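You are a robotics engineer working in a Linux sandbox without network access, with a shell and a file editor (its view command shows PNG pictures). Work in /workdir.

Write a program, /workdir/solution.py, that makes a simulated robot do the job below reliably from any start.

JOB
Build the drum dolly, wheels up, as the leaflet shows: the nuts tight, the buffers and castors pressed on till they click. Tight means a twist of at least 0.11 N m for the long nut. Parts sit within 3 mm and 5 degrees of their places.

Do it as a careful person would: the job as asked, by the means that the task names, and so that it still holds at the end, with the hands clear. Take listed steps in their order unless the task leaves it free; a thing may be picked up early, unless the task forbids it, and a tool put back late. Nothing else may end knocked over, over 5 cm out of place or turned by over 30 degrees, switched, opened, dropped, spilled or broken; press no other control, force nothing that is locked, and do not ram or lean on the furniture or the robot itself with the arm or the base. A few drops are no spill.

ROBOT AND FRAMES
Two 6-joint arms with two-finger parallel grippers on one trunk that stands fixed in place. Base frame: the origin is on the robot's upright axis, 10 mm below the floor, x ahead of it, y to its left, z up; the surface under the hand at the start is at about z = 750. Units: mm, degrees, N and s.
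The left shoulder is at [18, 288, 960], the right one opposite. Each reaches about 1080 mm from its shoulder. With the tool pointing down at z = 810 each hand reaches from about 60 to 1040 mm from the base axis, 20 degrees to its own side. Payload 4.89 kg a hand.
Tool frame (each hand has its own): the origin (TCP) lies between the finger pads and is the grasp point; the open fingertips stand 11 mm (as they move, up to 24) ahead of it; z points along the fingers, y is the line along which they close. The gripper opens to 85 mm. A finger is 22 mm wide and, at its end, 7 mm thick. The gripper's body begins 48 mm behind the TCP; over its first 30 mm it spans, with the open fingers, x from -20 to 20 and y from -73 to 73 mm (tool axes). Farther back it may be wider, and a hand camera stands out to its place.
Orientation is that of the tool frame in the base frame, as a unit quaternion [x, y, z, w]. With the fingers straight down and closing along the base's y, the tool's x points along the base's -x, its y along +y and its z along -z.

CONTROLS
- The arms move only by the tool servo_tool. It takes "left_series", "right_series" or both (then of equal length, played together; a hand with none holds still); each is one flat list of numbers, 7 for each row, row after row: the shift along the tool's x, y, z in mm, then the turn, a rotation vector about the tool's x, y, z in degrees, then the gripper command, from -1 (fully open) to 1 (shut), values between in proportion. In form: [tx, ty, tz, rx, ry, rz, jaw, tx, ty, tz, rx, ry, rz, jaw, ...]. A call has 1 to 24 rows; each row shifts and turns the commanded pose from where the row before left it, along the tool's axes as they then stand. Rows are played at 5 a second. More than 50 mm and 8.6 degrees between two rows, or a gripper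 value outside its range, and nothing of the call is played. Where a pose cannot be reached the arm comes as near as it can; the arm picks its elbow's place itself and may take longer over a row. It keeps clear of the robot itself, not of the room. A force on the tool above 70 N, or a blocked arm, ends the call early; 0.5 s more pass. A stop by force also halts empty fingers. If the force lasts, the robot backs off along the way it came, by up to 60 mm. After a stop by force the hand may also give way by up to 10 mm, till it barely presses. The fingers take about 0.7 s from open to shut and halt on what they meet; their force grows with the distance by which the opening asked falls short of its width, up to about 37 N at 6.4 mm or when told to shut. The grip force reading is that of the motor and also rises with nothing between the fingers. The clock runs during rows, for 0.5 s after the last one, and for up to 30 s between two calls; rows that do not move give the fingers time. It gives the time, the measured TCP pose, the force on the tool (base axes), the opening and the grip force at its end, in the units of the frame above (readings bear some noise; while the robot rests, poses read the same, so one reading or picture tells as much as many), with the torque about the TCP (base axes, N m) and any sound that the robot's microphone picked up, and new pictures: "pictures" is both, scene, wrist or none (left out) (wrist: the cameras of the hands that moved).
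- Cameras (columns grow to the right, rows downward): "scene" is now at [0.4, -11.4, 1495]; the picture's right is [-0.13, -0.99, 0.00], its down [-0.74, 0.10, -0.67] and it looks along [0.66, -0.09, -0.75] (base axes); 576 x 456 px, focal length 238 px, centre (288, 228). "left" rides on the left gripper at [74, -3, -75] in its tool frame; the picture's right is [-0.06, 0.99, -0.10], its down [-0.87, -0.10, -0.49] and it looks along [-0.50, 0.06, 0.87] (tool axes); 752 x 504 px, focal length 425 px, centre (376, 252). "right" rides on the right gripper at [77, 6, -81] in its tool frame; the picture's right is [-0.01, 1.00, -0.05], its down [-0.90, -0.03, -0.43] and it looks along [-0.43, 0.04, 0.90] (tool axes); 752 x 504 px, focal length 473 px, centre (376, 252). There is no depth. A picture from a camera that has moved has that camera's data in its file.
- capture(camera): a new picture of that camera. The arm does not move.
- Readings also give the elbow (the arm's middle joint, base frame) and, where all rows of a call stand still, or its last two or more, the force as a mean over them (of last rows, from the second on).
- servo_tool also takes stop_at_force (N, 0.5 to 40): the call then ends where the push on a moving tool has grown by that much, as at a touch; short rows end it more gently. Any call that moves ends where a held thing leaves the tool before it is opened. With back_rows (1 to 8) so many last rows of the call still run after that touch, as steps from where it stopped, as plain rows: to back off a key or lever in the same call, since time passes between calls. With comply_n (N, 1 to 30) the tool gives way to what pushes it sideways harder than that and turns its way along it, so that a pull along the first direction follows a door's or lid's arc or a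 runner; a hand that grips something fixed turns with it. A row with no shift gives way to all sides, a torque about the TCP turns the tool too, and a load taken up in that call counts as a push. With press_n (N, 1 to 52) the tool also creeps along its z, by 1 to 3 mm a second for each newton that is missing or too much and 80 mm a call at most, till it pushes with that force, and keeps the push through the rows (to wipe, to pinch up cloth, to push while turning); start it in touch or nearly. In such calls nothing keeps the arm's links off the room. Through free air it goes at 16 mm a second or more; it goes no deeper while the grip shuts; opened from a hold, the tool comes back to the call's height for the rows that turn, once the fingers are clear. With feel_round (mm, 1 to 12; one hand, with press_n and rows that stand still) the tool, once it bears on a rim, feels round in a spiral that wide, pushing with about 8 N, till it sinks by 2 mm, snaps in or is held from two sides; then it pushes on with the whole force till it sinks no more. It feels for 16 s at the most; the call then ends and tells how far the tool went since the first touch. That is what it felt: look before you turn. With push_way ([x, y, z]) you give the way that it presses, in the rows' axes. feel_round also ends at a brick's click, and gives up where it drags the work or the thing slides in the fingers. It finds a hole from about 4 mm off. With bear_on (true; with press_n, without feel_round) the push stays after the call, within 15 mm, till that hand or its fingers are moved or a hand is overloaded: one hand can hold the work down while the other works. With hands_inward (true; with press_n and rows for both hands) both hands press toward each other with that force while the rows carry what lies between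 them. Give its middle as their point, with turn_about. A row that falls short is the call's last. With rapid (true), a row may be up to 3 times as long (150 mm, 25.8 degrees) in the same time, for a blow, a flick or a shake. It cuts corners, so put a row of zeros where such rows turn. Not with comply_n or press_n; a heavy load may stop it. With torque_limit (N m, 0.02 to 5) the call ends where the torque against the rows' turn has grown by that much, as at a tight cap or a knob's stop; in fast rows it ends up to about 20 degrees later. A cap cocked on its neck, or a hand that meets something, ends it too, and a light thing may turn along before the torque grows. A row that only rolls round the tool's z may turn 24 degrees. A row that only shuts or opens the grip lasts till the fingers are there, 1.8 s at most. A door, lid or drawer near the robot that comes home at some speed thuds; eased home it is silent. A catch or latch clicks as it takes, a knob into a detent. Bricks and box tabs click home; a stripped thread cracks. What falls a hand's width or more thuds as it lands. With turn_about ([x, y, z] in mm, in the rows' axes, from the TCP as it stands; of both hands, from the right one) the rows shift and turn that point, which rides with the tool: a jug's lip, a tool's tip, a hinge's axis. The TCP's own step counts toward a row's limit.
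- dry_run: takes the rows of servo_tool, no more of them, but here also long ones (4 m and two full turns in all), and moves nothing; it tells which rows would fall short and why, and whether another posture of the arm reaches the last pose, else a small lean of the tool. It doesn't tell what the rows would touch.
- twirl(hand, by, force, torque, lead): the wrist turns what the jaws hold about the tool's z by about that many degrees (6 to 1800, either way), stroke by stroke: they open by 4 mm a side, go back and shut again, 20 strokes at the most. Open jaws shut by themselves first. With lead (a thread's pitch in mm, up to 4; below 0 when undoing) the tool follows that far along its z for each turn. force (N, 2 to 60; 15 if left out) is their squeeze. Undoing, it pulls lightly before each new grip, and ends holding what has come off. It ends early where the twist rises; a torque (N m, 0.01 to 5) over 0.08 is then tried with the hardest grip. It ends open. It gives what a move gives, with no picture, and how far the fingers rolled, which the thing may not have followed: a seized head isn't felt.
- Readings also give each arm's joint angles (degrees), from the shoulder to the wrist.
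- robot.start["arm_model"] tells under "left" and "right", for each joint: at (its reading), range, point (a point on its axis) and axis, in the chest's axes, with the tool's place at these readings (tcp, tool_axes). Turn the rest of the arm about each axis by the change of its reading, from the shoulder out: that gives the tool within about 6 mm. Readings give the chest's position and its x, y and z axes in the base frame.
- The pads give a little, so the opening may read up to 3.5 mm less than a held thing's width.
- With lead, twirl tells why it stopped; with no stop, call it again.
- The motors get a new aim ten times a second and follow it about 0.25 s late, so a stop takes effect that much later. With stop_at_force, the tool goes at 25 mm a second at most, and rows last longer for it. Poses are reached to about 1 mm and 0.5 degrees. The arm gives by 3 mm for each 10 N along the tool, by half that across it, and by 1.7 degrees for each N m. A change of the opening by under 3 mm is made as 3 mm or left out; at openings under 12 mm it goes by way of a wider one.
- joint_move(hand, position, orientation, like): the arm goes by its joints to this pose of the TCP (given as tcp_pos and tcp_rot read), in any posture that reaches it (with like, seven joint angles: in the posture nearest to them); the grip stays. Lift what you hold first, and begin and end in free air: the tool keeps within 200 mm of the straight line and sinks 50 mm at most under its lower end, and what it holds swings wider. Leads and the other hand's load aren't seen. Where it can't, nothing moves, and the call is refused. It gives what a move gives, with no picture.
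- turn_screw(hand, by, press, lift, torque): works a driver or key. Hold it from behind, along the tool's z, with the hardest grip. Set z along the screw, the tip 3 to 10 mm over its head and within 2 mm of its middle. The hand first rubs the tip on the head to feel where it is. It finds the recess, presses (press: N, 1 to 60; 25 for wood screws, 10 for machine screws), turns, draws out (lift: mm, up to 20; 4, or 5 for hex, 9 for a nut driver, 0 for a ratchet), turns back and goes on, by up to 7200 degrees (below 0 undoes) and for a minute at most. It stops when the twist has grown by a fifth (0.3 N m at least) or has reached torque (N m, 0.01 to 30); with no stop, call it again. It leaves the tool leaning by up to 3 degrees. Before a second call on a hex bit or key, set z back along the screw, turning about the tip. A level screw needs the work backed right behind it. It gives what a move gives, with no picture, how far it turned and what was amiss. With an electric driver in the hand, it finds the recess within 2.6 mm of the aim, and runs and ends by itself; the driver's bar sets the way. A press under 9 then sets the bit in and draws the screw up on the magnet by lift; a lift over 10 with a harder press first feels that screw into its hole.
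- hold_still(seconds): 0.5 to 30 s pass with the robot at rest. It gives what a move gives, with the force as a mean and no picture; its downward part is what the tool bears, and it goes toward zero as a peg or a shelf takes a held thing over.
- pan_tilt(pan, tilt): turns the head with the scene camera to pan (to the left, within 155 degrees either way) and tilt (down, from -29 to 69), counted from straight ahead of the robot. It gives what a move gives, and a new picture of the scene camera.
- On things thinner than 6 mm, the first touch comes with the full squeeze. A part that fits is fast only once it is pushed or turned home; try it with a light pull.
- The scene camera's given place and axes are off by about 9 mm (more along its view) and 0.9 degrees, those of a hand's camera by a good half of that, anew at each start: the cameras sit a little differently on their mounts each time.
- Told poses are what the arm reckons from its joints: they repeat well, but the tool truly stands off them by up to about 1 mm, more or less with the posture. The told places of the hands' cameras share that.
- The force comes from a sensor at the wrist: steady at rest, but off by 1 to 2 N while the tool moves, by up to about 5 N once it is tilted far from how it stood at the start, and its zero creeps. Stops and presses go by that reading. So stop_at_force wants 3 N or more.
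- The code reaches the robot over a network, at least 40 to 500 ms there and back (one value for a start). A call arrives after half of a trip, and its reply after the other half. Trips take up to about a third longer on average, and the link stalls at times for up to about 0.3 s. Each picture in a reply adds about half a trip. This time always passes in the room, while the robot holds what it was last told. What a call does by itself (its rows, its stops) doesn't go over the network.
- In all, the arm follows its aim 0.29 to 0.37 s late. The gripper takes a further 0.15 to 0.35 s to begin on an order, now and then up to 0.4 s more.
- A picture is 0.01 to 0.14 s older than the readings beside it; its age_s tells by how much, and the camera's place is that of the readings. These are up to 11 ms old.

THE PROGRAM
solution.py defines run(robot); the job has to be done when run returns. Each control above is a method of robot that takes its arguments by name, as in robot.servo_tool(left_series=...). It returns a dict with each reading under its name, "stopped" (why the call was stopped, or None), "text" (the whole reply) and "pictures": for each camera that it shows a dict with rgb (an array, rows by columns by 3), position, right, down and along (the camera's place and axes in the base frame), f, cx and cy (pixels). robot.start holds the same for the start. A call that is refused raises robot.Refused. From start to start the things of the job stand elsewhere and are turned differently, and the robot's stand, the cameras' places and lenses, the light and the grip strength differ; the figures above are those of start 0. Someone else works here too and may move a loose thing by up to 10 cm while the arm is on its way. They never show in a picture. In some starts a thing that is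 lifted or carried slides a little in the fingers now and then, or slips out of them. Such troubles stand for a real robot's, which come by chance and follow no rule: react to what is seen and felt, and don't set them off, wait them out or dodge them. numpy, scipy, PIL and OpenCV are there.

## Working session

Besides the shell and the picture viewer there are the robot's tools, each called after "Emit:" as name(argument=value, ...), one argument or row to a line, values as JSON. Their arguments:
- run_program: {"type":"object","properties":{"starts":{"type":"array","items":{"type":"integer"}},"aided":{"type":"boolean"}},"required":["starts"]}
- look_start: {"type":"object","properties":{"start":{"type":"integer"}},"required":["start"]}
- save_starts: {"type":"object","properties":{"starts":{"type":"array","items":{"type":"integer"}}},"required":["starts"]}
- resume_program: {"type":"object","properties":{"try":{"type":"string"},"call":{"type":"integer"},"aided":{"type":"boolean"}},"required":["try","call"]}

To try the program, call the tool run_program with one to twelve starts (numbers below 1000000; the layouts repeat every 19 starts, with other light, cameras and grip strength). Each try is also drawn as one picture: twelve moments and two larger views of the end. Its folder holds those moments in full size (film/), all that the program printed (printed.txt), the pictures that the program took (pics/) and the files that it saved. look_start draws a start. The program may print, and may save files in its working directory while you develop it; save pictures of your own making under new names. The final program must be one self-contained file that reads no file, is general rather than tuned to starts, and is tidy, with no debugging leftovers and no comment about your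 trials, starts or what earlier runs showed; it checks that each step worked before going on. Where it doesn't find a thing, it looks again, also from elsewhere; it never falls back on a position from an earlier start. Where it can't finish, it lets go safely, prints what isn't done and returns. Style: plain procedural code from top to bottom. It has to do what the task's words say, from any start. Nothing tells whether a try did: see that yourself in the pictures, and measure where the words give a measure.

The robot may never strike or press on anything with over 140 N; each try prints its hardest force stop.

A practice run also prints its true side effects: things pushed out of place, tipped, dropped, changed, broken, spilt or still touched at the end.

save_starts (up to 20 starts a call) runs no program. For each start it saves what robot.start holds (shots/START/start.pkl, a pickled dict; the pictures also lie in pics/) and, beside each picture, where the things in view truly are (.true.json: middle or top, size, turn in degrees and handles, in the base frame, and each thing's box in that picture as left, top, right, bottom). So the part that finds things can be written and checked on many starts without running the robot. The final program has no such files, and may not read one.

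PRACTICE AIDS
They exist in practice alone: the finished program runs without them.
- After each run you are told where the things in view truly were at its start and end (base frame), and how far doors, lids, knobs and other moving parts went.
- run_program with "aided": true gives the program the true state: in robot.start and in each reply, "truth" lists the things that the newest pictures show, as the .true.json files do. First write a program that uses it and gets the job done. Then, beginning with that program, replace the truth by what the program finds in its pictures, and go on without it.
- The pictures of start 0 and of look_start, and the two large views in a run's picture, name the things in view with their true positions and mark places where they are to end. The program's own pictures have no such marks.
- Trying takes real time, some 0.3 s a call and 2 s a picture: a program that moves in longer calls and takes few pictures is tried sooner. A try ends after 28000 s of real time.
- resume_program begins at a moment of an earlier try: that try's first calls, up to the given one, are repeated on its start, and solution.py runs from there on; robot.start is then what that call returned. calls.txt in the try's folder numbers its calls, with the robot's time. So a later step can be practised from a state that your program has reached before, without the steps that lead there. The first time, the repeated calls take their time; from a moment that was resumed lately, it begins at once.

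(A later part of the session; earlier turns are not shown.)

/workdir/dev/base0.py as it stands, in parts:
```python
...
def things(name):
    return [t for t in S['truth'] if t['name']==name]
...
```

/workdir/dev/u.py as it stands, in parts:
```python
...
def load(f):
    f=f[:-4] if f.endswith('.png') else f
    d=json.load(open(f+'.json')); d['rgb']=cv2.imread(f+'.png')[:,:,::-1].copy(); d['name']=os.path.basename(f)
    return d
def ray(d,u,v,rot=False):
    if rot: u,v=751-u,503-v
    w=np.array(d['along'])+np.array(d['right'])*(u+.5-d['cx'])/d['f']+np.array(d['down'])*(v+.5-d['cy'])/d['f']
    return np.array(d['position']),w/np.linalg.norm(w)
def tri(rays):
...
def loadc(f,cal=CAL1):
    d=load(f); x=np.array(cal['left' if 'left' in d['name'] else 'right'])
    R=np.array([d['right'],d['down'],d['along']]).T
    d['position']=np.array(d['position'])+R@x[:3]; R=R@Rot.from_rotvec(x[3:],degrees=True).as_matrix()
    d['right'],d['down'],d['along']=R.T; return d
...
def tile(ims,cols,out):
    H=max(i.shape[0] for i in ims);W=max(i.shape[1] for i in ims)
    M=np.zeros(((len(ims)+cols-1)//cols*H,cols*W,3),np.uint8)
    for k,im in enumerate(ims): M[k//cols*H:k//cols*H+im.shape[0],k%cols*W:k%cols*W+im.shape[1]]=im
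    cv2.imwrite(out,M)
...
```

View /workdir/v/a.png

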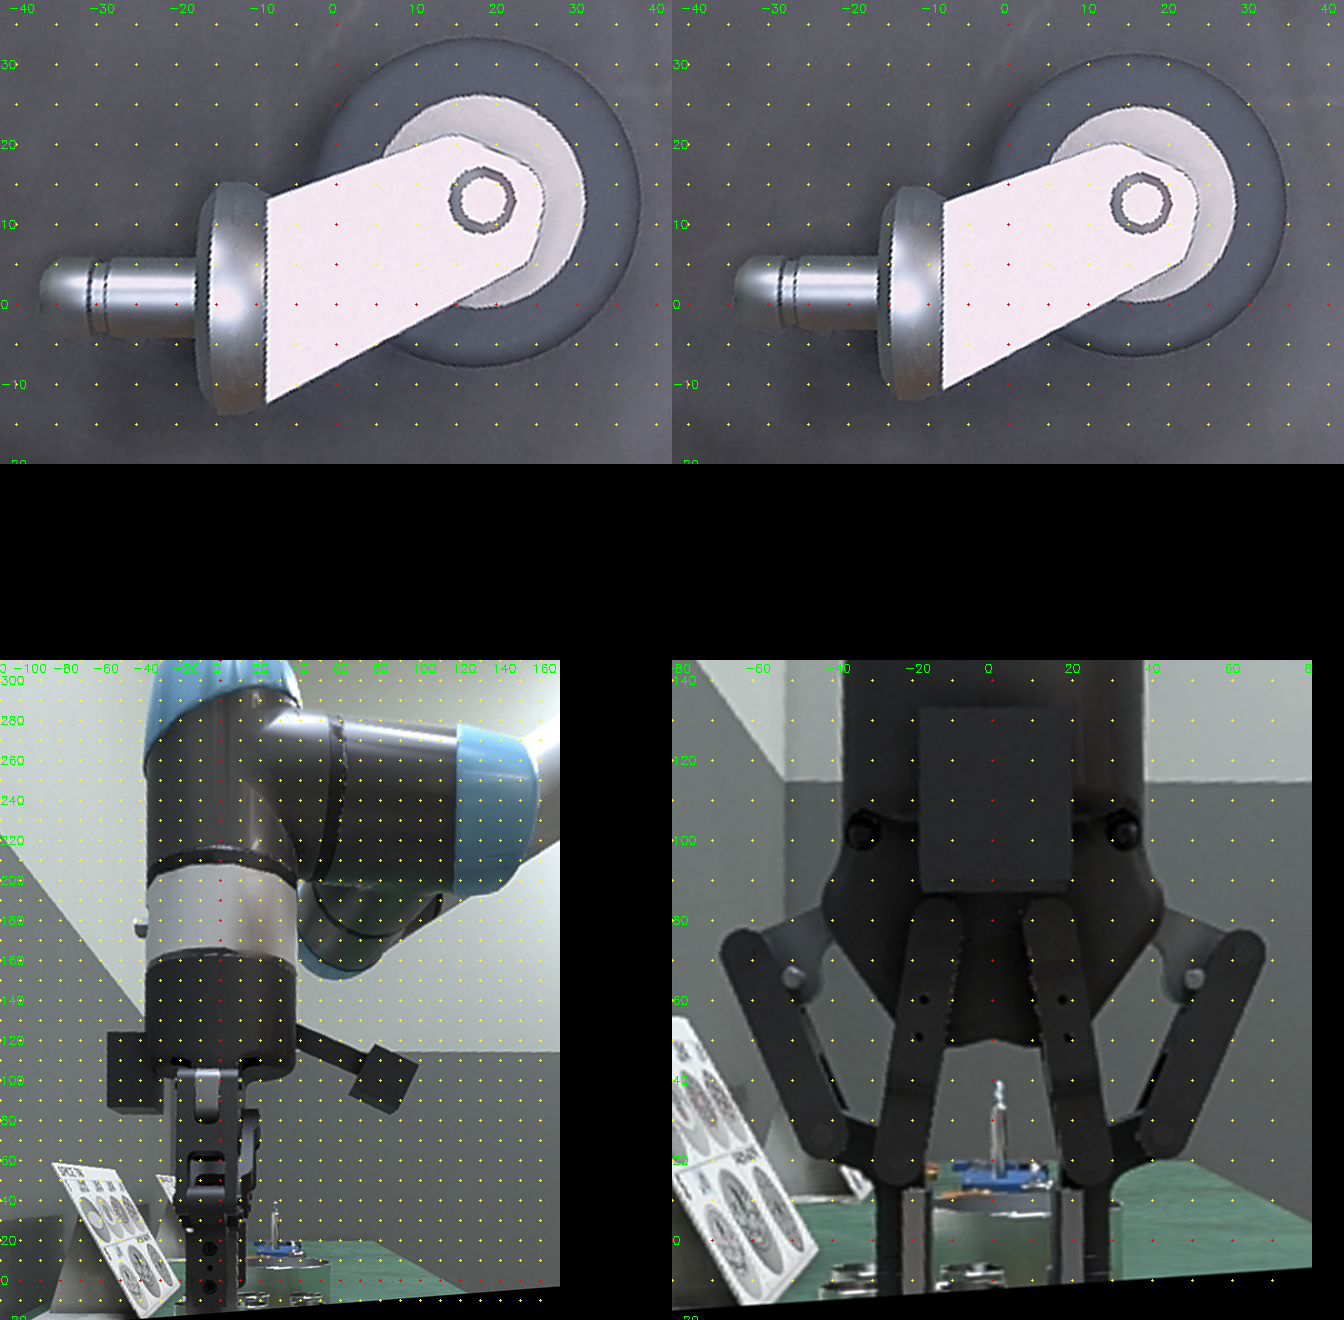

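```bash
mkdir -p /workdir/src && cd /workdir/src && cat > a_geom.py <<'EOF'
"""Builds the drum dolly: legs, washers, long nuts, buffers and castors, in the leaflet's order.

Things are found by fitting edge models to the pictures of the hand cameras. Poses are 4 x 4
matrices in the base frame; units are mm, degrees and N.
"""
from functools import lru_cache
from itertools import product
from types import SimpleNamespace as Record

import cv2
import numpy as np
from scipy.optimize import least_squares
from scipy.spatial import ConvexHull
from scipy.spatial.transform import Rotation

HANDS = ("left", "right")
SIDE = {"left": 1, "right": -1}
OTHER = {"left": "right", "right": "left"}
X, Y, Z = np.eye(3)

# All that the program has learnt about the robot and the bench.
world = Record()


# ---------------------------------------------------------------- geometry

def unit(v):
    return v / np.maximum(np.linalg.norm(v, axis=-1, keepdims=True), 1e-9)


def length(v):
    return float(np.linalg.norm(v))


def turn(axis, degrees):
    return Rotation.from_rotvec(np.asarray(axis, float) * degrees, degrees=True).as_matrix()


def frame(position=(0, 0, 0), axes=np.eye(3)):
    pose = np.eye(4)
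    pose[:3, :3], pose[:3, 3] = axes, position
    return pose


def inverse(pose):
    return frame(-pose[:3, 3] @ pose[:3, :3], pose[:3, :3].T)


def apply(pose, points):
    return np.asarray(points, float) @ pose[:3, :3].T + pose[:3, 3]


def shifted(pose, by):
    return frame(pose[:3, 3] + by, pose[:3, :3])


def turn_between(a, b):
    """Rotation vector, in a's axes, that takes a's orientation to b's."""
    return Rotation.from_matrix(a[:3, :3].T @ b[:3, :3]).as_rotvec(degrees=True)


def angle(a, b):
    return float(np.degrees(np.arccos(np.clip(unit(a) @ unit(b), -1, 1))))


def aligning(a, b):
    """The smallest rotation that takes direction a to direction b."""
    return turn(unit(np.cross(a, b)), angle(a, b))


def heading(v):
    return float(np.degrees(np.arctan2(v[1], v[0])))


def wrap(degrees, period=360):
    return (degrees + period / 2) % period - period / 2


def pointing(yaw=0, pitch=0, roll=0):
    """Tool axes: fingers down, the camera facing `yaw`, the fingers leaning that way by `pitch`."""
    return turn(Z, yaw) @ turn(Y, -pitch) @ turn(X, roll) @ np.diag([-1.0, 1, -1])


EOF
cat > b_shapes.py <<'EOF'
# ---------------------------------------------------------------- shapes
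# A shape is a union of convex solids. Its edge table has one row per piece of edge:
# point, direction, the normals of the two faces, whether it is a crease, and its length.

def solid(corners):
    hull = ConvexHull(corners)
    rows = []
    for face, (triangle, neighbours) in enumerate(zip(hull.simplices, hull.neighbors)):
        for k, other in enumerate(neighbours):
            n1, n2 = hull.equations[face, :3], hull.equations[other, :3]
            if other < face or n1 @ n2 > 0.9999:
                continue
            a, b = corners[triangle[k - 1]], corners[triangle[k - 2]]
            span = length(b - a)
            count = int(np.ceil(span / (2.5 + span / 40)))
            for t in (np.arange(count) + 0.5) / count:
                rows.append([*(a + t * (b - a)), *(b - a) / span, *n1, *n2, n1 @ n2 < 0.75, span / count])
    middle = (corners.min(0) + corners.max(0)) / 2
    return Record(edges=np.array(rows), planes=np.unique(hull.equations.round(4), axis=0), corners=corners,
                  middle=middle, radius=np.linalg.norm(corners - middle, axis=1).max())


def box(xs, ys, zs):
    return solid(np.array(list(product(xs, ys, zs)), float))


def turned(profile, at=(0, 0, 0), axes=np.eye(3), sides=20):
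    """A solid of revolution from (radius, height) pairs."""
    around = np.arange(sides) * 2 * np.pi / sides
    return solid(apply(frame(at, axes), [(r * np.cos(a), r * np.sin(a), z) for r, z in profile for a in around]))


def ring(radius, at, normal=Z, sides=16):
    """The edge of a hole in a face."""
    across = unit(np.cross(normal, [0.6, 0.5, 0.4]))
    spokes = [turn(normal, 360 * k / sides) @ across for k in range(sides)]
    return np.array([[*(at + radius * s), *np.cross(normal, s), *normal, *normal, 1, 2 * np.pi * radius / sides]
                     for s in spokes])


def union(solids, rings=()):
    corners = np.vstack([s.corners for s in solids])
    middle = (corners.min(0) + corners.max(0)) / 2
    return Record(solids=solids, edges=np.vstack([s.edges for s in solids] + list(rings)), corners=corners,
                  middle=middle, radius=np.linalg.norm(corners - middle, axis=1).max())


EOF
cat > d_vision.py <<'EOF'
# ---------------------------------------------------------------- seeing

def edge_tensor(rgb):
    """Per pixel, the products of the colour gradients (xx, xy, yy), in units of the picture's grain."""
    image = cv2.GaussianBlur(np.sqrt(rgb.astype(np.float32) + 8), (0, 0), 0.8)
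    gx, gy = cv2.Scharr(image, cv2.CV_32F, 1, 0) / 32, cv2.Scharr(image, cv2.CV_32F, 0, 1) / 32
    total = np.ones((1, 3), np.float32)
    tensor = cv2.merge([cv2.transform(a * b, total) for a, b in ((gx, gx), (gx, gy), (gy, gy))])
    grain = np.sqrt(np.median(tensor[::4, ::4, 0] + tensor[::4, ::4, 2]))
    return tensor / np.float32(0.04 + 1.5 * grain) ** 2


def project(view, points):
    local = (points - view.pose[:3, 3]) @ view.pose[:3, :3]
    depth = np.maximum(local[..., 2], 1)
    return local[..., :2] / depth[..., None] * view.f + view.centre, depth


def in_picture(view, pixels, margin=3):
    height, width = view.rgb.shape[:2]
    return np.all((pixels > margin) & (pixels < [width - 1 - margin, height - 1 - margin]), axis=-1)


def sample(image, pixels):
    pixels = pixels.astype(np.float32)
    return cv2.remap(image, pixels[..., 0], pixels[..., 1], cv2.INTER_LINEAR)


def hidden(points, eye, things):
    """Which points the things hide from the eye."""
    result = np.zeros(len(points), bool)

    def passing(starts, end, body):
        rays = end - starts
        t = np.clip(np.sum((body.middle - starts) * rays, 1) / np.sum(rays * rays, 1), 0, 1)
        return np.sum((starts + t[:, None] * rays - body.middle) ** 2, 1) < body.radius ** 2

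    for thing in things:
        starts, end = to_shape(thing, points), to_shape(thing, eye)
        if not passing(starts, end, thing.shape).any():
            continue
        for body in thing.shape.solids:
            near = np.flatnonzero(passing(starts, end, body) & ~result)
            if len(near):
                height = starts[near] @ body.planes[:, :3].T + body.planes[:, 3] + 0.3
                rate = (end - starts[near]) @ body.planes[:, :3].T + 1e-9
                t = -height / rate
                result[near] = np.where(rate < 0, t, 0).max(1) < np.where(rate > 0, t, 1).min(1)
    return result


def visible_edges(thing, view, others=()):
    """Points, directions and lengths of the pieces of edge that the view should show."""
    edges, eye = thing.shape.edges, view.pose[:3, 3]
    sight = to_shape(thing, eye) - edges[:, :3]
    first, second = np.sum(sight * edges[:, 6:9], 1) > 0, np.sum(sight * edges[:, 9:12], 1) > 0
    edges = edges[(first != second) | (first & (edges[:, 12] > 0))]
    points = from_shape(thing, edges[:, :3])
    keep = in_picture(view, project(view, points)[0])
    keep[keep] = ~hidden(points[keep], eye, [thing, *view.screens, *others])
    return points[keep], edges[keep, 3:6] @ thing.pose[:3, :3].T, edges[keep, 13]


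def edge_normals(view, points, directions):
    """Pixels of the points, the picture's unit normals to the edges, and how little each is foreshortened."""
    pixels, depth = project(view, points)
    along = project(view, points + directions)[0] - pixels
    return pixels, unit(along[:, ::-1] * [-1, 1]), np.minimum(np.linalg.norm(along, axis=1) * depth / view.f, 1)


def edge_strength(tensor, nx, ny):
    """Gradient across an edge with that normal, less the gradient along it."""
    across = tensor[..., 0] * (nx * nx) + tensor[..., 1] * (2 * nx * ny) + tensor[..., 2] * (ny * ny)
    along = tensor[..., 0] + tensor[..., 2] - across
    across, along = np.maximum(across, 1e-6), np.maximum(along, 0)
    return np.sqrt(across), (across / (across + along)) ** 4


def match_edges(view, pixels, normals, spread):
    """For each model edge: the offset in pixels to the picture's edge near it, and how sure that is (0 to 1)."""
    reach = int(np.ceil(2.5 * spread)) + 1
    steps = np.arange(-reach, reach + 1)
    tensor = sample(view.tensor, pixels[:, None] + steps[:, None] * normals[:, None])
    strength, parallel = edge_strength(tensor, normals[:, :1], normals[:, 1:])
    before, here, after = strength[:, :-2], strength[:, 1:-1], strength[:, 2:]
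    peak = (here > before) & (here >= after)
    offsets = steps[1:-1] + np.where(peak, (after - before) / np.maximum(2 * (2 * here - before - after), 1e-6), 0)
    weights = peak * parallel[:, 1:-1] * here ** 2 / (here ** 2 + 1) * np.exp(-0.5 * (offsets / spread) ** 2)
    pull = weights ** 2 * np.sqrt(here)
    return np.sum(pull * offsets, 1) / (pull.sum(1) + 1e-9), weights.max(1)


def fit(thing, views, shift, tilt, start=2.0, others=(), axes=np.eye(3), stretch=0):
    """Moves the thing till its edges lie on those in the views, and returns how well they do (0 to 1).

    shift, tilt: how far it may be off along and about each of `axes` (0 holds it fast).
    start: how far from the model's edges, in mm, the search begins.
    """
    freedom = np.r_[np.broadcast_to(shift, 3), np.radians(np.broadcast_to(tilt, 3)), stretch]
    gone = np.zeros(7)
    for reach in np.geomspace(start, 0.3, 4 + int(2 * start)):
        pivot, rows, offsets, weights = middle(thing), [], [], []
        for view in views:
            points, directions, lengths = visible_edges(thing, view, others)
            if len(points) < 4:
                continue
            pixels, normals, facing = edge_normals(view, points, directions)
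            depth = project(view, points)[1]
            offset, sure = match_edges(view, pixels, normals, max(0.9, reach * view.f / np.median(depth)))
            slant = -np.sum(normals * (pixels - view.centre), 1) / view.f
            push = np.c_[normals, slant] @ view.pose[:3, :3].T * (view.f / depth)[:, None]
            arm = points - pivot
            rows.append(np.c_[push @ axes, np.cross(arm, push) @ axes, np.sum(push * arm, 1)] * freedom)
            offsets.append(offset)
            weights.append(sure * lengths * facing)
        if not rows:
            return 0.0
        rows, offsets, weights = np.vstack(rows), np.concatenate(offsets), np.concatenate(weights) / 4
        step = np.linalg.solve((rows.T * weights) @ rows + np.eye(7), rows.T @ (weights * offsets) - gone)
        gone += step
        step = step * freedom
        rotation = turn(axes @ step[3:6], np.degrees(1))
        thing.pose = frame(pivot + axes @ step[:3] + rotation @ (thing.pose[:3, 3] - pivot),
                           rotation @ thing.pose[:3, :3])
        thing.scale *= 1 + step[6]
    return agreement(thing, views, others)


def agreement(thing, views, others=()):
    """The share of the thing's edges that the views show where they should be."""
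    found, total = 0.0, 1e-6
    for view in views:
        points, directions, lengths = visible_edges(thing, view, others)
        if len(points) >= 4:
            pixels, normals, facing = edge_normals(view, points, directions)
            spread = max(1.0, 0.5 * view.f / np.median(project(view, points)[1]))
            found += np.sum(match_edges(view, pixels, normals, spread)[1] * lengths * facing)
            total += np.sum(lengths * facing)
    return found / total


EOF
cat > c_things.py <<'EOF'
def to_shape(thing, points):
    return (points - thing.pose[:3, 3]) @ thing.pose[:3, :3] / thing.scale


def from_shape(thing, points):
    return apply(thing.pose, np.asarray(points, float) * thing.scale)


def middle(thing):
    return from_shape(thing, thing.shape.middle)


EOF
cd ../dev && cat >> u.py <<'EOF'
def src(*names):
    return ''.join(open(f).read() for f in sorted(glob.glob('/workdir/src/*.py')) if not names or os.path.basename(f)[0] in names)
def draw(G,view,things,others=(),half=None,k=3,at=None):
    if half is None:
        x0=y0=0; im=view.rgb[:,:,::-1]
    else:
        c=G['project'](view,G['middle'](things[0]) if at is None else np.array(at,float))[0]; x0,y0=int(c[0])-half,int(c[1])-half
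        im=cv2.warpAffine(view.rgb[:,:,::-1].copy(),np.float32([[1,0,-x0],[0,1,-y0]]),(2*half,2*half))
    im=cv2.resize(im,None,fx=k,fy=k,interpolation=cv2.INTER_CUBIC)
    for t in things:
        p=G['visible_edges'](t,view,[o for o in others if o is not t])[0]
        for u,v in G['project'](view,p)[0]: cv2.circle(im,(int((u-x0+.5)*k),int((v-y0+.5)*k)),1 if k>1.5 else 0,(0,255,0),-1)
    return im
EOF
cat > dims.py <<'EOF'
from u import *
import sys
exec(src('a','b','c','d'))
def mk(d): return Record(rgb=d['rgb'],tensor=edge_tensor(d['rgb']),pose=frame(d['position'],np.array([d['right'],d['down'],d['along']]).T),f=d['f'],centre=np.array([d['cx'],d['cy']])-.5,screens=[])
p='../runs/006_start1/pics/';q='../runs/004_start1/pics/'
def V(*n): return [mk(loadc(x)) for x in n]
def polar(r,a,z=0): return np.array([r*np.cos(np.radians(a)),r*np.sin(np.radians(a)),z])
def pan(R=141,H=26.5,ch=2,rs=72,ds=4.1,hs=59.5,rp=40,dp=3.5,hp=40,rr=122,dr=4,hr=40):
    s=[turned([(R,0),(R,H-ch),(R-ch,H)],sides=72)]
    for a in range(0,360,90):
        s+=[turned([(ds,H),(ds,hs-.8),(ds-.8,hs)],polar(rs,a+45),sides=16),turned([(dp,H),(dp,hp-1.5),(dp-1.5,hp)],polar(rp,a+45),sides=16),turned([(dr,H),(dr,hr-1.5),(dr-1.5,hr)],polar(rr,a),sides=16)]
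    return union(s)
def leg(a=-47,b=63,w=13,h=16.5,xp=-32,dp=4,ds=4.7,xs=48,ro=11.5,ri=6.3,hs=24):
    return union([box((a,b),(-w,w),(0,h)),turned([(ro,h),(ro,hs)],(xs,0,0))],[ring(dp,[xp,0,h]),ring(ds,[0,0,h]),ring(ri,[xs,0,hs])])
def nut(r=9.8,h=13.2,ri=4.5): return union([turned([(r,-h),(r,h)],sides=6)],[ring(ri,Z*(h+.5)),ring(ri,-Z*(h+.5),-Z)])
def washer(r=13,h=3,ri=4.7): return union([turned([(r,0),(r,h)])],[ring(ri,Z*h)])
def buffer(r=22,h=20.5,c=1): return union([turned([(r,0),(r,h-c),(r-c,h)],sides=32)])
def castor(sl=19.5,sr=4.8,tr=2.5,cr=13.7,ch=8.7,tx=11.5,wz=35,wr=19.5,ww=8,wc=3,hr=12.3,fy=11.5,fw=11.8,ar=3.7):
    ax=turn(X,90)
    plate=[(-fw,ch),(fw,ch),(tx+7.5,wz-3),(tx+3.7,wz+6),(tx-1,wz+7),(tx-7.3,wz+4.8)]
    s=[turned([(tr,-sl),(sr-.6,2-sl),(sr,4-sl),(sr,0)]),turned([(cr-2,0),(cr,2),(cr,ch-2.5),(cr-1.5,ch)]),
       turned([(wr-wc,-ww),(wr-.3*wc,.3*wc-ww),(wr,wc-ww),(wr,ww-wc),(wr-.3*wc,ww-.3*wc),(wr-wc,ww)],(tx,0,wz),ax,28)]
    r=[]
    for k in(-1,1):
        s.append(solid(np.array([(x,k*y,z) for x,z in plate for y in(fy-1.5,fy)])));r+=[ring(hr,[tx,k*(ww+.3),wz],k*Y,24),ring(ar,[tx,k*(fy+.3),wz],k*Y,10)]
    return union(s,r)
ex=polar(1,-154);ez=np.array([ex[1],-ex[0],0])*np.cos(np.radians(4))-[0,0,np.sin(np.radians(4))];Rc=np.c_[ex,np.cross(ez,ex),ez]
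jobs={'pan':(pan,frame([638,-22,739],turn(Z,-92)),[p+n+'_right' for n in('028','029','031','034')]+[q+n+'_right' for n in('015','017','020')]),
'leg':(leg,frame([598,325.3,739],turn(Z,66)),[p+n+'_left' for n in('139','141','144','145')]+['../runs/005_start1/pics/012_left']),
'nut':(nut,frame([508,177,747.5],turn(Z,114)@turn(X,90)),[p+n+'_left' for n in('145','147','148','150')]),
'washer':(washer,frame([707,250,756.5]),[p+n+'_left' for n in('152','153','154','157')]),
'buffer':(buffer,frame([619,-240,739]),[p+n+'_right' for n in('132','134','135')]),
'castor':(castor,frame(np.array([645,-398,752.])-Rc@[8.5,0,17],Rc),[p+n+'_right' for n in('035','037','038','041')]+[q+'027_right',q+'029_right'])}
import inspect
ims=[]
for name in sys.argv[1:]:
    f,T,vs=jobs[name];vs=V(*vs);par={k:float(v.default) for k,v in inspect.signature(f).parameters.items()}
    t=Record(shape=f(),pose=T,scale=1.)
    flat=name in('pan','leg','buffer','washer')
    for it in range(3):
        sc=fit(t,vs,5,(0,0,5) if flat else 5,start=2 if it==0 else .7)
        for k in par:
            ds=np.arange(-1,1.01,.25)*(1.5,.8,.5)[it]; s=[]
            for d in ds:
                try: t.shape=f(**{**par,k:par[k]+d}); s.append(agreement(t,vs))
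                except Exception: s.append(0)
            par[k]+=ds[np.argmax(s)];t.shape=f(**par)
    print(name,'%.2f'%sc,t.pose[:3,3],middle(t),heading(t.pose[:3,0]),t.pose[:3,2],{k:round(float(v),1) for k,v in par.items()})
    ims+=[draw(globals(),v,[t],half=190 if name=='pan' else 95,k=1 if name=='pan' else 2) for v in vs[:4]]
tile(ims,4,'../v/a.png')
EOF
time python3 dims.py pan leg nut washer castor buffer
```

```text
pan 0.50 [638.27 -21.91 737.79] [638.27 -21.91 768.  ] -92.2174169929376 [0. 0. 1.] {'R': 140.5, 'H': 27.0, 'ch': 2.0, 'rs': 72.0, 'ds': 3.9, 'hs': 60.4, 'rp': 40.0, 'dp': 2.9, 'hp': 40.7, 'rr': 122.2, 'dr': 4.0, 'hr': 41.6}
leg 0.76 [598.18 325.44 738.93] [601.77 333.66 750.93] 66.37280178702144 [0. 0. 1.] {'a': -45.6, 'b': 63.6, 'w': 12.8, 'h': 16.4, 'xp': -32.0, 'dp': 3.6, 'ds': 4.6, 'xs': 48.0, 'ro': 11.7, 'ri': 5.2, 'hs': 24.0}
nut 0.81 [508.45 177.26 747.8 ] [508.45 177.26 747.8 ] 114.36950093832515 [0.91 0.41 0.01] {'r': 9.8, 'h': 13.2, 'ri': 1.7}
washer 0.82 [707.74 250.55 757.73] [707.74 250.55 759.23] 2.470873726473001 [0. 0. 1.] {'r': 13.2, 'h': 3.0, 'ri': 4.7}
castor 0.66 [ 660.38 -409.62  752.34] [ 644.84 -398.16  751.15] -153.37074697343303 [-0.45  0.89 -0.07] {'sl': 19.6, 'sr': 5.0, 'tr': 3.2, 'cr': 14.1, 'ch': 9.0, 'tx': 11.5, 'wz': 33.9, 'wr': 20.1, 'ww': 8.7, 'wc': 3.4, 'hr': 12.5, 'fy': 11.7, 'fw': 11.8, 'ar': 3.9}
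buffer 0.71 [ 619.33 -240.27  736.23] [ 619.33 -240.27  746.48] 1.32140480547594 [0. 0. 1.] {'r': 21.9, 'h': 20.5, 'c': 0.7}
real	0m38.645s
user	0m38.593s
sys	0m0.184s
```

View /workdir/v/a.png

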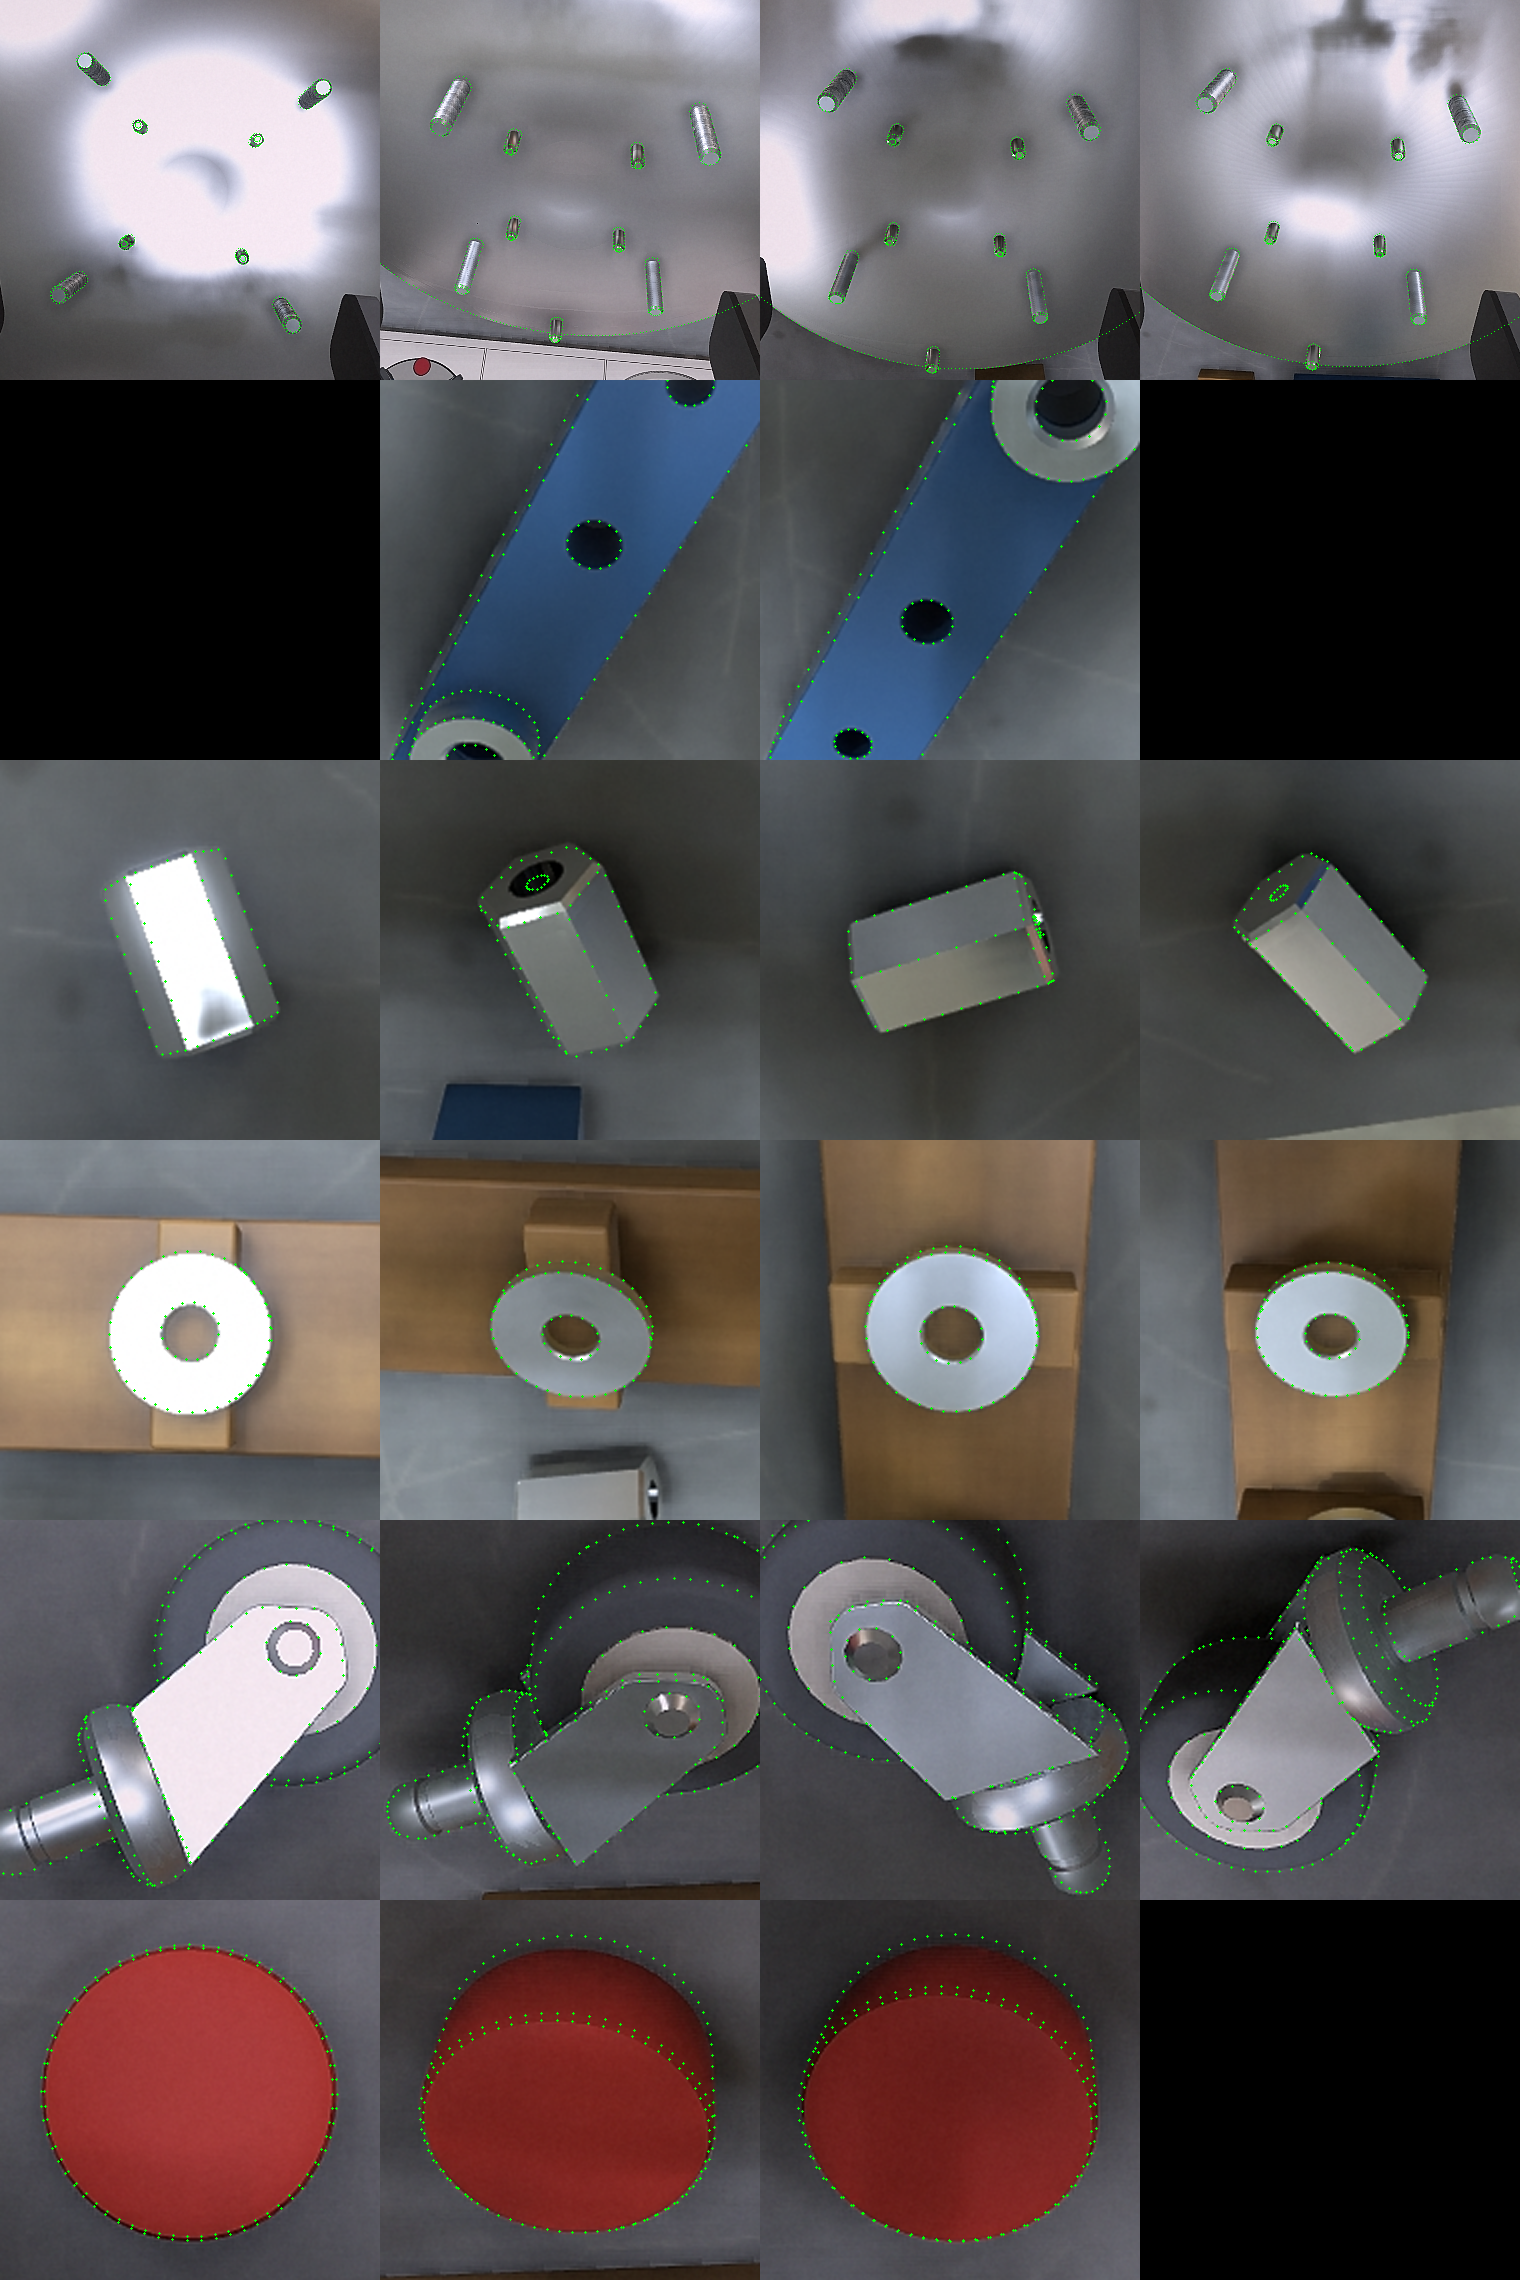

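```bash
cd /workdir/src && cat > e_arm.py <<'EOF'
# ---------------------------------------------------------------- the arms

class Trouble(Exception):
    """A step did not go as planned; the caller looks again and tries anew."""


def call(control, **arguments):
    reply = getattr(world.robot, control)(**arguments)
    if "left_tcp_pos" in reply:
        world.reading = reply
    return reply


def tool(hand):
    reading = world.reading
    return frame(reading[hand + "_tcp_pos"], Rotation.from_quat(reading[hand + "_tcp_rot"]).as_matrix())


def opening(hand):
    return world.reading[hand + "_width"]


def fingertip(width):
    """How far the fingertips stand ahead of the TCP at this opening."""
    return min(24.0, np.sqrt(57.2 ** 2 - (min(width, 85) / 2 - 5) ** 2) - 32.2)


def read_arm(start, hand):
    model = start["arm_model"][hand]
    chest = frame(start["chest position"], np.array(start["chest axes"]).T)
    axes = unit(np.array(model["axis"]) @ chest[:3, :3].T)
    return Record(at=np.array(model["at"]), limits=np.array(model["range"]), points=apply(chest, model["point"]),
                  axes=axes, tool=chest @ frame(model["tcp"], np.array(model["tool_axes"]).T))


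def forward(arm, angles):
    """The tool's pose, and a point on and the direction of each joint's axis."""
    turns = Rotation.from_rotvec(arm.axes * (angles - arm.at)[:, None], degrees=True).as_matrix()
    axes, origin, points, directions = np.eye(3), np.zeros(3), [], []
    for point, axis, rotation in zip(arm.points, arm.axes, turns):
        points.append(origin + axes @ point)
        directions.append(axes @ axis)
        axes = axes @ rotation
        origin = points[-1] - axes @ point
    return frame(origin, axes) @ arm.tool, np.array(points), np.array(directions)


def joints_for(hand, pose, angles=None):
    """Joint angles, elbow up, that give this pose with room to spare; None if there are none."""
    arm = world.arms[hand]
    follow = angles is not None
    angles = np.array(angles if follow else arm.at, float)
    for _ in range(40):
        now, points, directions = forward(arm, angles)
        error = np.r_[pose[:3, 3] - now[:3, 3], 300 * np.radians(now[:3, :3] @ turn_between(now, pose))]
        if length(error) < 0.5:
            if not follow:
                angles[6] = wrap(angles[6])
            spare = np.array([5, 3, -1, 14, 5, 5, 6]) * (0.5 if follow else 1)
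            inside = np.all((angles > arm.limits[:, 0] + spare) & (angles < arm.limits[:, 1] - spare))
            return angles if inside and 20 < angles[5] < 160 else None
        jacobian = np.c_[np.cross(directions, now[:3, 3] - points), 300 * directions]
        step = np.degrees(jacobian @ np.linalg.solve(jacobian.T @ jacobian + 100 * np.eye(6), error))
        angles += step * min(1, 25 / np.abs(step).max())
        angles[3] = max(angles[3], 4)
    return None


def between(a, b, t):
    return frame(a[:3, 3] + t * (b[:3, 3] - a[:3, 3]), a[:3, :3] @ turn(turn_between(a, b), t))


def line(a, b, step=45.0, count=1):
    """Poses from a to b, without a, each one row of the servo from the last."""
    count = int(np.ceil(max(count, length(b[:3, 3] - a[:3, 3]) / step, length(turn_between(a, b)) / 8.2)))
    return [between(a, b, (k + 1) / count) for k in range(count)]


def play(paths, **options):
    """Moves each hand along its poses, one row each; the lists are equally long."""
    rows = {}
    for hand, path in paths.items():
        jaw = float(np.clip(1 - world.jaws[hand] / 42.5, -1, 1))
        rows[hand] = [[*(inverse(a) @ b)[:3, 3].round(3), *turn_between(a, b).round(3), jaw]
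                      for a, b in zip([tool(hand), *path], path)]
    for first in range(0, max(map(len, rows.values())), 24):
        reply = call("servo_tool", **options, **{hand + "_series": np.ravel(series[first:first + 24]).tolist()
                                                 for hand, series in rows.items()})
        if reply["stopped"]:
            break
    return reply


def follow_path(hand, waypoints, step=45.0, rest=2, **options):
    path = [tool(hand)]
    for pose in waypoints:
        path += line(path[-1], pose, step)
    return play({hand: path[1:] + path[-1:] * rest}, **options)


def move(hand, *waypoints, step=45.0, rest=2):
    """A move through free air, which nothing should stop."""
    reply = follow_path(hand, waypoints, step, rest)
    if reply["stopped"]:
        raise Trouble(f"the {hand} hand was stopped: {reply['stopped']}")


def set_jaws(hand, width):
    world.jaws[hand] = width
    return play({hand: [tool(hand)] * 2})


EOF
cat > g_survey.py <<'EOF'
# ---------------------------------------------------------------- pictures and the cameras' mounts

# Tool poses of the left hand (x, y, z, yaw, pitch, roll) from which it sees its half of the bench,
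# all well above it. The right hand mirrors them.
SURVEY = [(600, 170, 1080, 0, -25, 0), (600, 400, 1070, 20, -15, 10), (780, 420, 1060, 10, 0, 0),
          (790, 230, 1070, -15, -5, -10), (720, 260, 1040, -70, -10, 0), (700, 330, 1000, 70, -20, 0),
          (560, 320, 950, 0, 0, -20), (560, 170, 950, -60, 10, 0), (570, 300, 950, 0, -25, 0)]


def make_view(hand, picture):
    axes = Rotation.from_matrix(np.array([picture["right"], picture["down"], picture["along"]]).T).as_matrix()
    told, rgb = frame(picture["position"], axes), np.asarray(picture["rgb"], np.uint8)
    width = opening(hand)
    fingers = [Record(shape=FINGER, scale=1.0, pose=tool(hand) @ frame(axes=turn(Z, half_turn))
                      @ frame((0, width / 2, fingertip(width)))) for half_turn in (0, 180)]
    return Record(hand=hand, rgb=rgb, tensor=edge_tensor(rgb), told=told, pose=told @ world.mounts[hand],
                  f=picture["f"], centre=np.array([picture["cx"], picture["cy"]]) - 0.5, screens=fingers,
                  distances=None)


def snap(hand):
    return make_view(hand, call("capture", camera=hand)["pictures"][hand])


def survey_pose(hand, x, y, z, yaw, pitch, roll):
    return frame((x, SIDE[hand] * y, z), pointing(SIDE[hand] * yaw, pitch, SIDE[hand] * roll))


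def survey_views():
    views = []
    for station in SURVEY:
        goals = {hand: survey_pose(hand, *station) for hand in HANDS}
        count = max(len(line(tool(hand), goal)) for hand, goal in goals.items())
        play({hand: line(tool(hand), goal, count=count) + [goal] * 3 for hand, goal in goals.items()})
        views += [snap(hand) for hand in HANDS]
    return views


EOF
cat >> b_shapes.py <<'EOF'
FINGER = union([solid(np.array([(x, y, z) for x in (-12, 12) for y, z in ((-1, 1), (8, 1), (14, -8), (15, -38), (-1, -38))],
                               float)), box((-20, 20), (-2, 36), (-70, -36))])


EOF
cat > ../dev/boot.py <<'EOF'
import pickle, time
np.set_printoptions(precision=2, suppress=True, linewidth=160)
def boot(robot):
    world.robot, world.reading = robot, robot.start
    world.arms = {h: read_arm(robot.start, h) for h in HANDS}
    world.jaws = {h: 85.0 for h in HANDS}
    world.mounts = {h: np.eye(4) for h in HANDS}
EOF
cd ../dev; python3 - <<'EOF'
from u import *
exec(src())
import time
st=pickle.load(open('../shots/1/start.pkl','rb'))
world.arms={h:read_arm(st,h) for h in HANDS}
for r in pickle.load(open('../runs/005_start1/log.pkl','rb'))[::2]:
    world.reading=r
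    for h in HANDS:
        T=forward(world.arms[h],np.array(r[h+'_joint angles']))[0]
        print(T[:3,3]-tool(h)[:3,3],turn_between(T,tool(h)),r[h+'_joint angles'])
t=time.time()
for s in SURVEY: print(joints_for('left',survey_pose('left',*s)))
print(time.time()-t)
EOF
cd ..; cat src/*.py dev/boot.py - > solution.py <<'EOF'
def run(robot):
    boot(robot)
    truth={}
    oc=robot.capture
    class Rb:
        def __getattr__(s,n):
            def f(**k):
                r=getattr(robot,n)(**k)
                for t in r.get('truth',[]): truth[(t['name'],tuple(round(c/8) for c in t['centre']))]=t
                return r
            return f
    world.robot=Rb()
    V=survey_views()
    for v in V:
        v.tensor=None
        for s in v.screens: s.shape=None
    pickle.dump((V,list(truth.values()),{k:v for k,v in robot.start.items() if k!='pictures'}),open('survey.pkl','wb'))
    print(len(truth))
EOF
```

```text
[-0.    0.44 -0.2 ] [ 0.04 -0.04  0.1 ] [10.0, 29.9, 0.0, 58.3, 63.4, 85.9, 9.3]
[-0.1   0.45  0.13] [0.06 0.07 0.  ] [6.3, 27.4, 0.0, 62.0, 64.8, 87.2, 5.7]
[ 0.1  -0.07 -0.33] [ 0.07  0.01 -0.01] [-5.1, 61.6, 0.0, 1.6, 48.0, 92.3, -0.3]
[ 0.19  0.14 -0.77] [ 0.14 -0.08 -0.12] [-8.1, 61.8, 0.0, 1.3, 48.1, 93.3, -2.9]
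[-0.32  0.22  0.06] [ 0.    0.07 -0.01] [9.2, 36.7, 0.0, 58.2, 90.0, 98.8, -60.4]
[-0.29 -0.14  0.19] [-0.08  0.06 -0.06] [5.8, 34.5, 0.0, 62.0, 92.1, 98.9, -63.7]
[0.46 0.67 0.06] [0.09 0.03 0.11] [-3.4, 18.7, 0.0, 102.5, 120.0, 70.2, -3.5]
[-0.24  0.59 -0.35] [-0.02 -0.03 -0.05] [-7.8, 17.8, 0.0, 103.3, 118.1, 70.2, -8.4]
[-0.33  0.19 -0.54] [ 0.   -0.12  0.05] [0.6, 33.2, 0.0, 80.1, 88.0, 89.6, 0.2]
[-0.41  0.18 -0.18] [ 0.06 -0.12  0.07] [-3.1, 32.0, 0.0, 82.0, 89.1, 91.3, -3.1]
[10.06 27.05  0.   62.58 64.97 85.77  9.13]
[-9.02 15.44  0.   80.56 79.41 97.   10.68]
[-10.73  30.54   0.    62.99  93.54  90.    -0.73]
[  1.56  40.4    0.    44.29  77.5   81.44 -13.54]
[  5.5   28.35   0.    68.7   92.71  99.02 -64.16]
[-10.51  24.7    0.    80.15  94.37  72.84  57.89]
[-13.55   5.87   0.   114.27 115.27  70.58 -14.39]
[  9.24   9.71   0.   111.24 127.32  82.27 -50.34]
[-1.31 21.3   0.   90.31 86.62 90.55 -1.19]
0.006761789321899414
```

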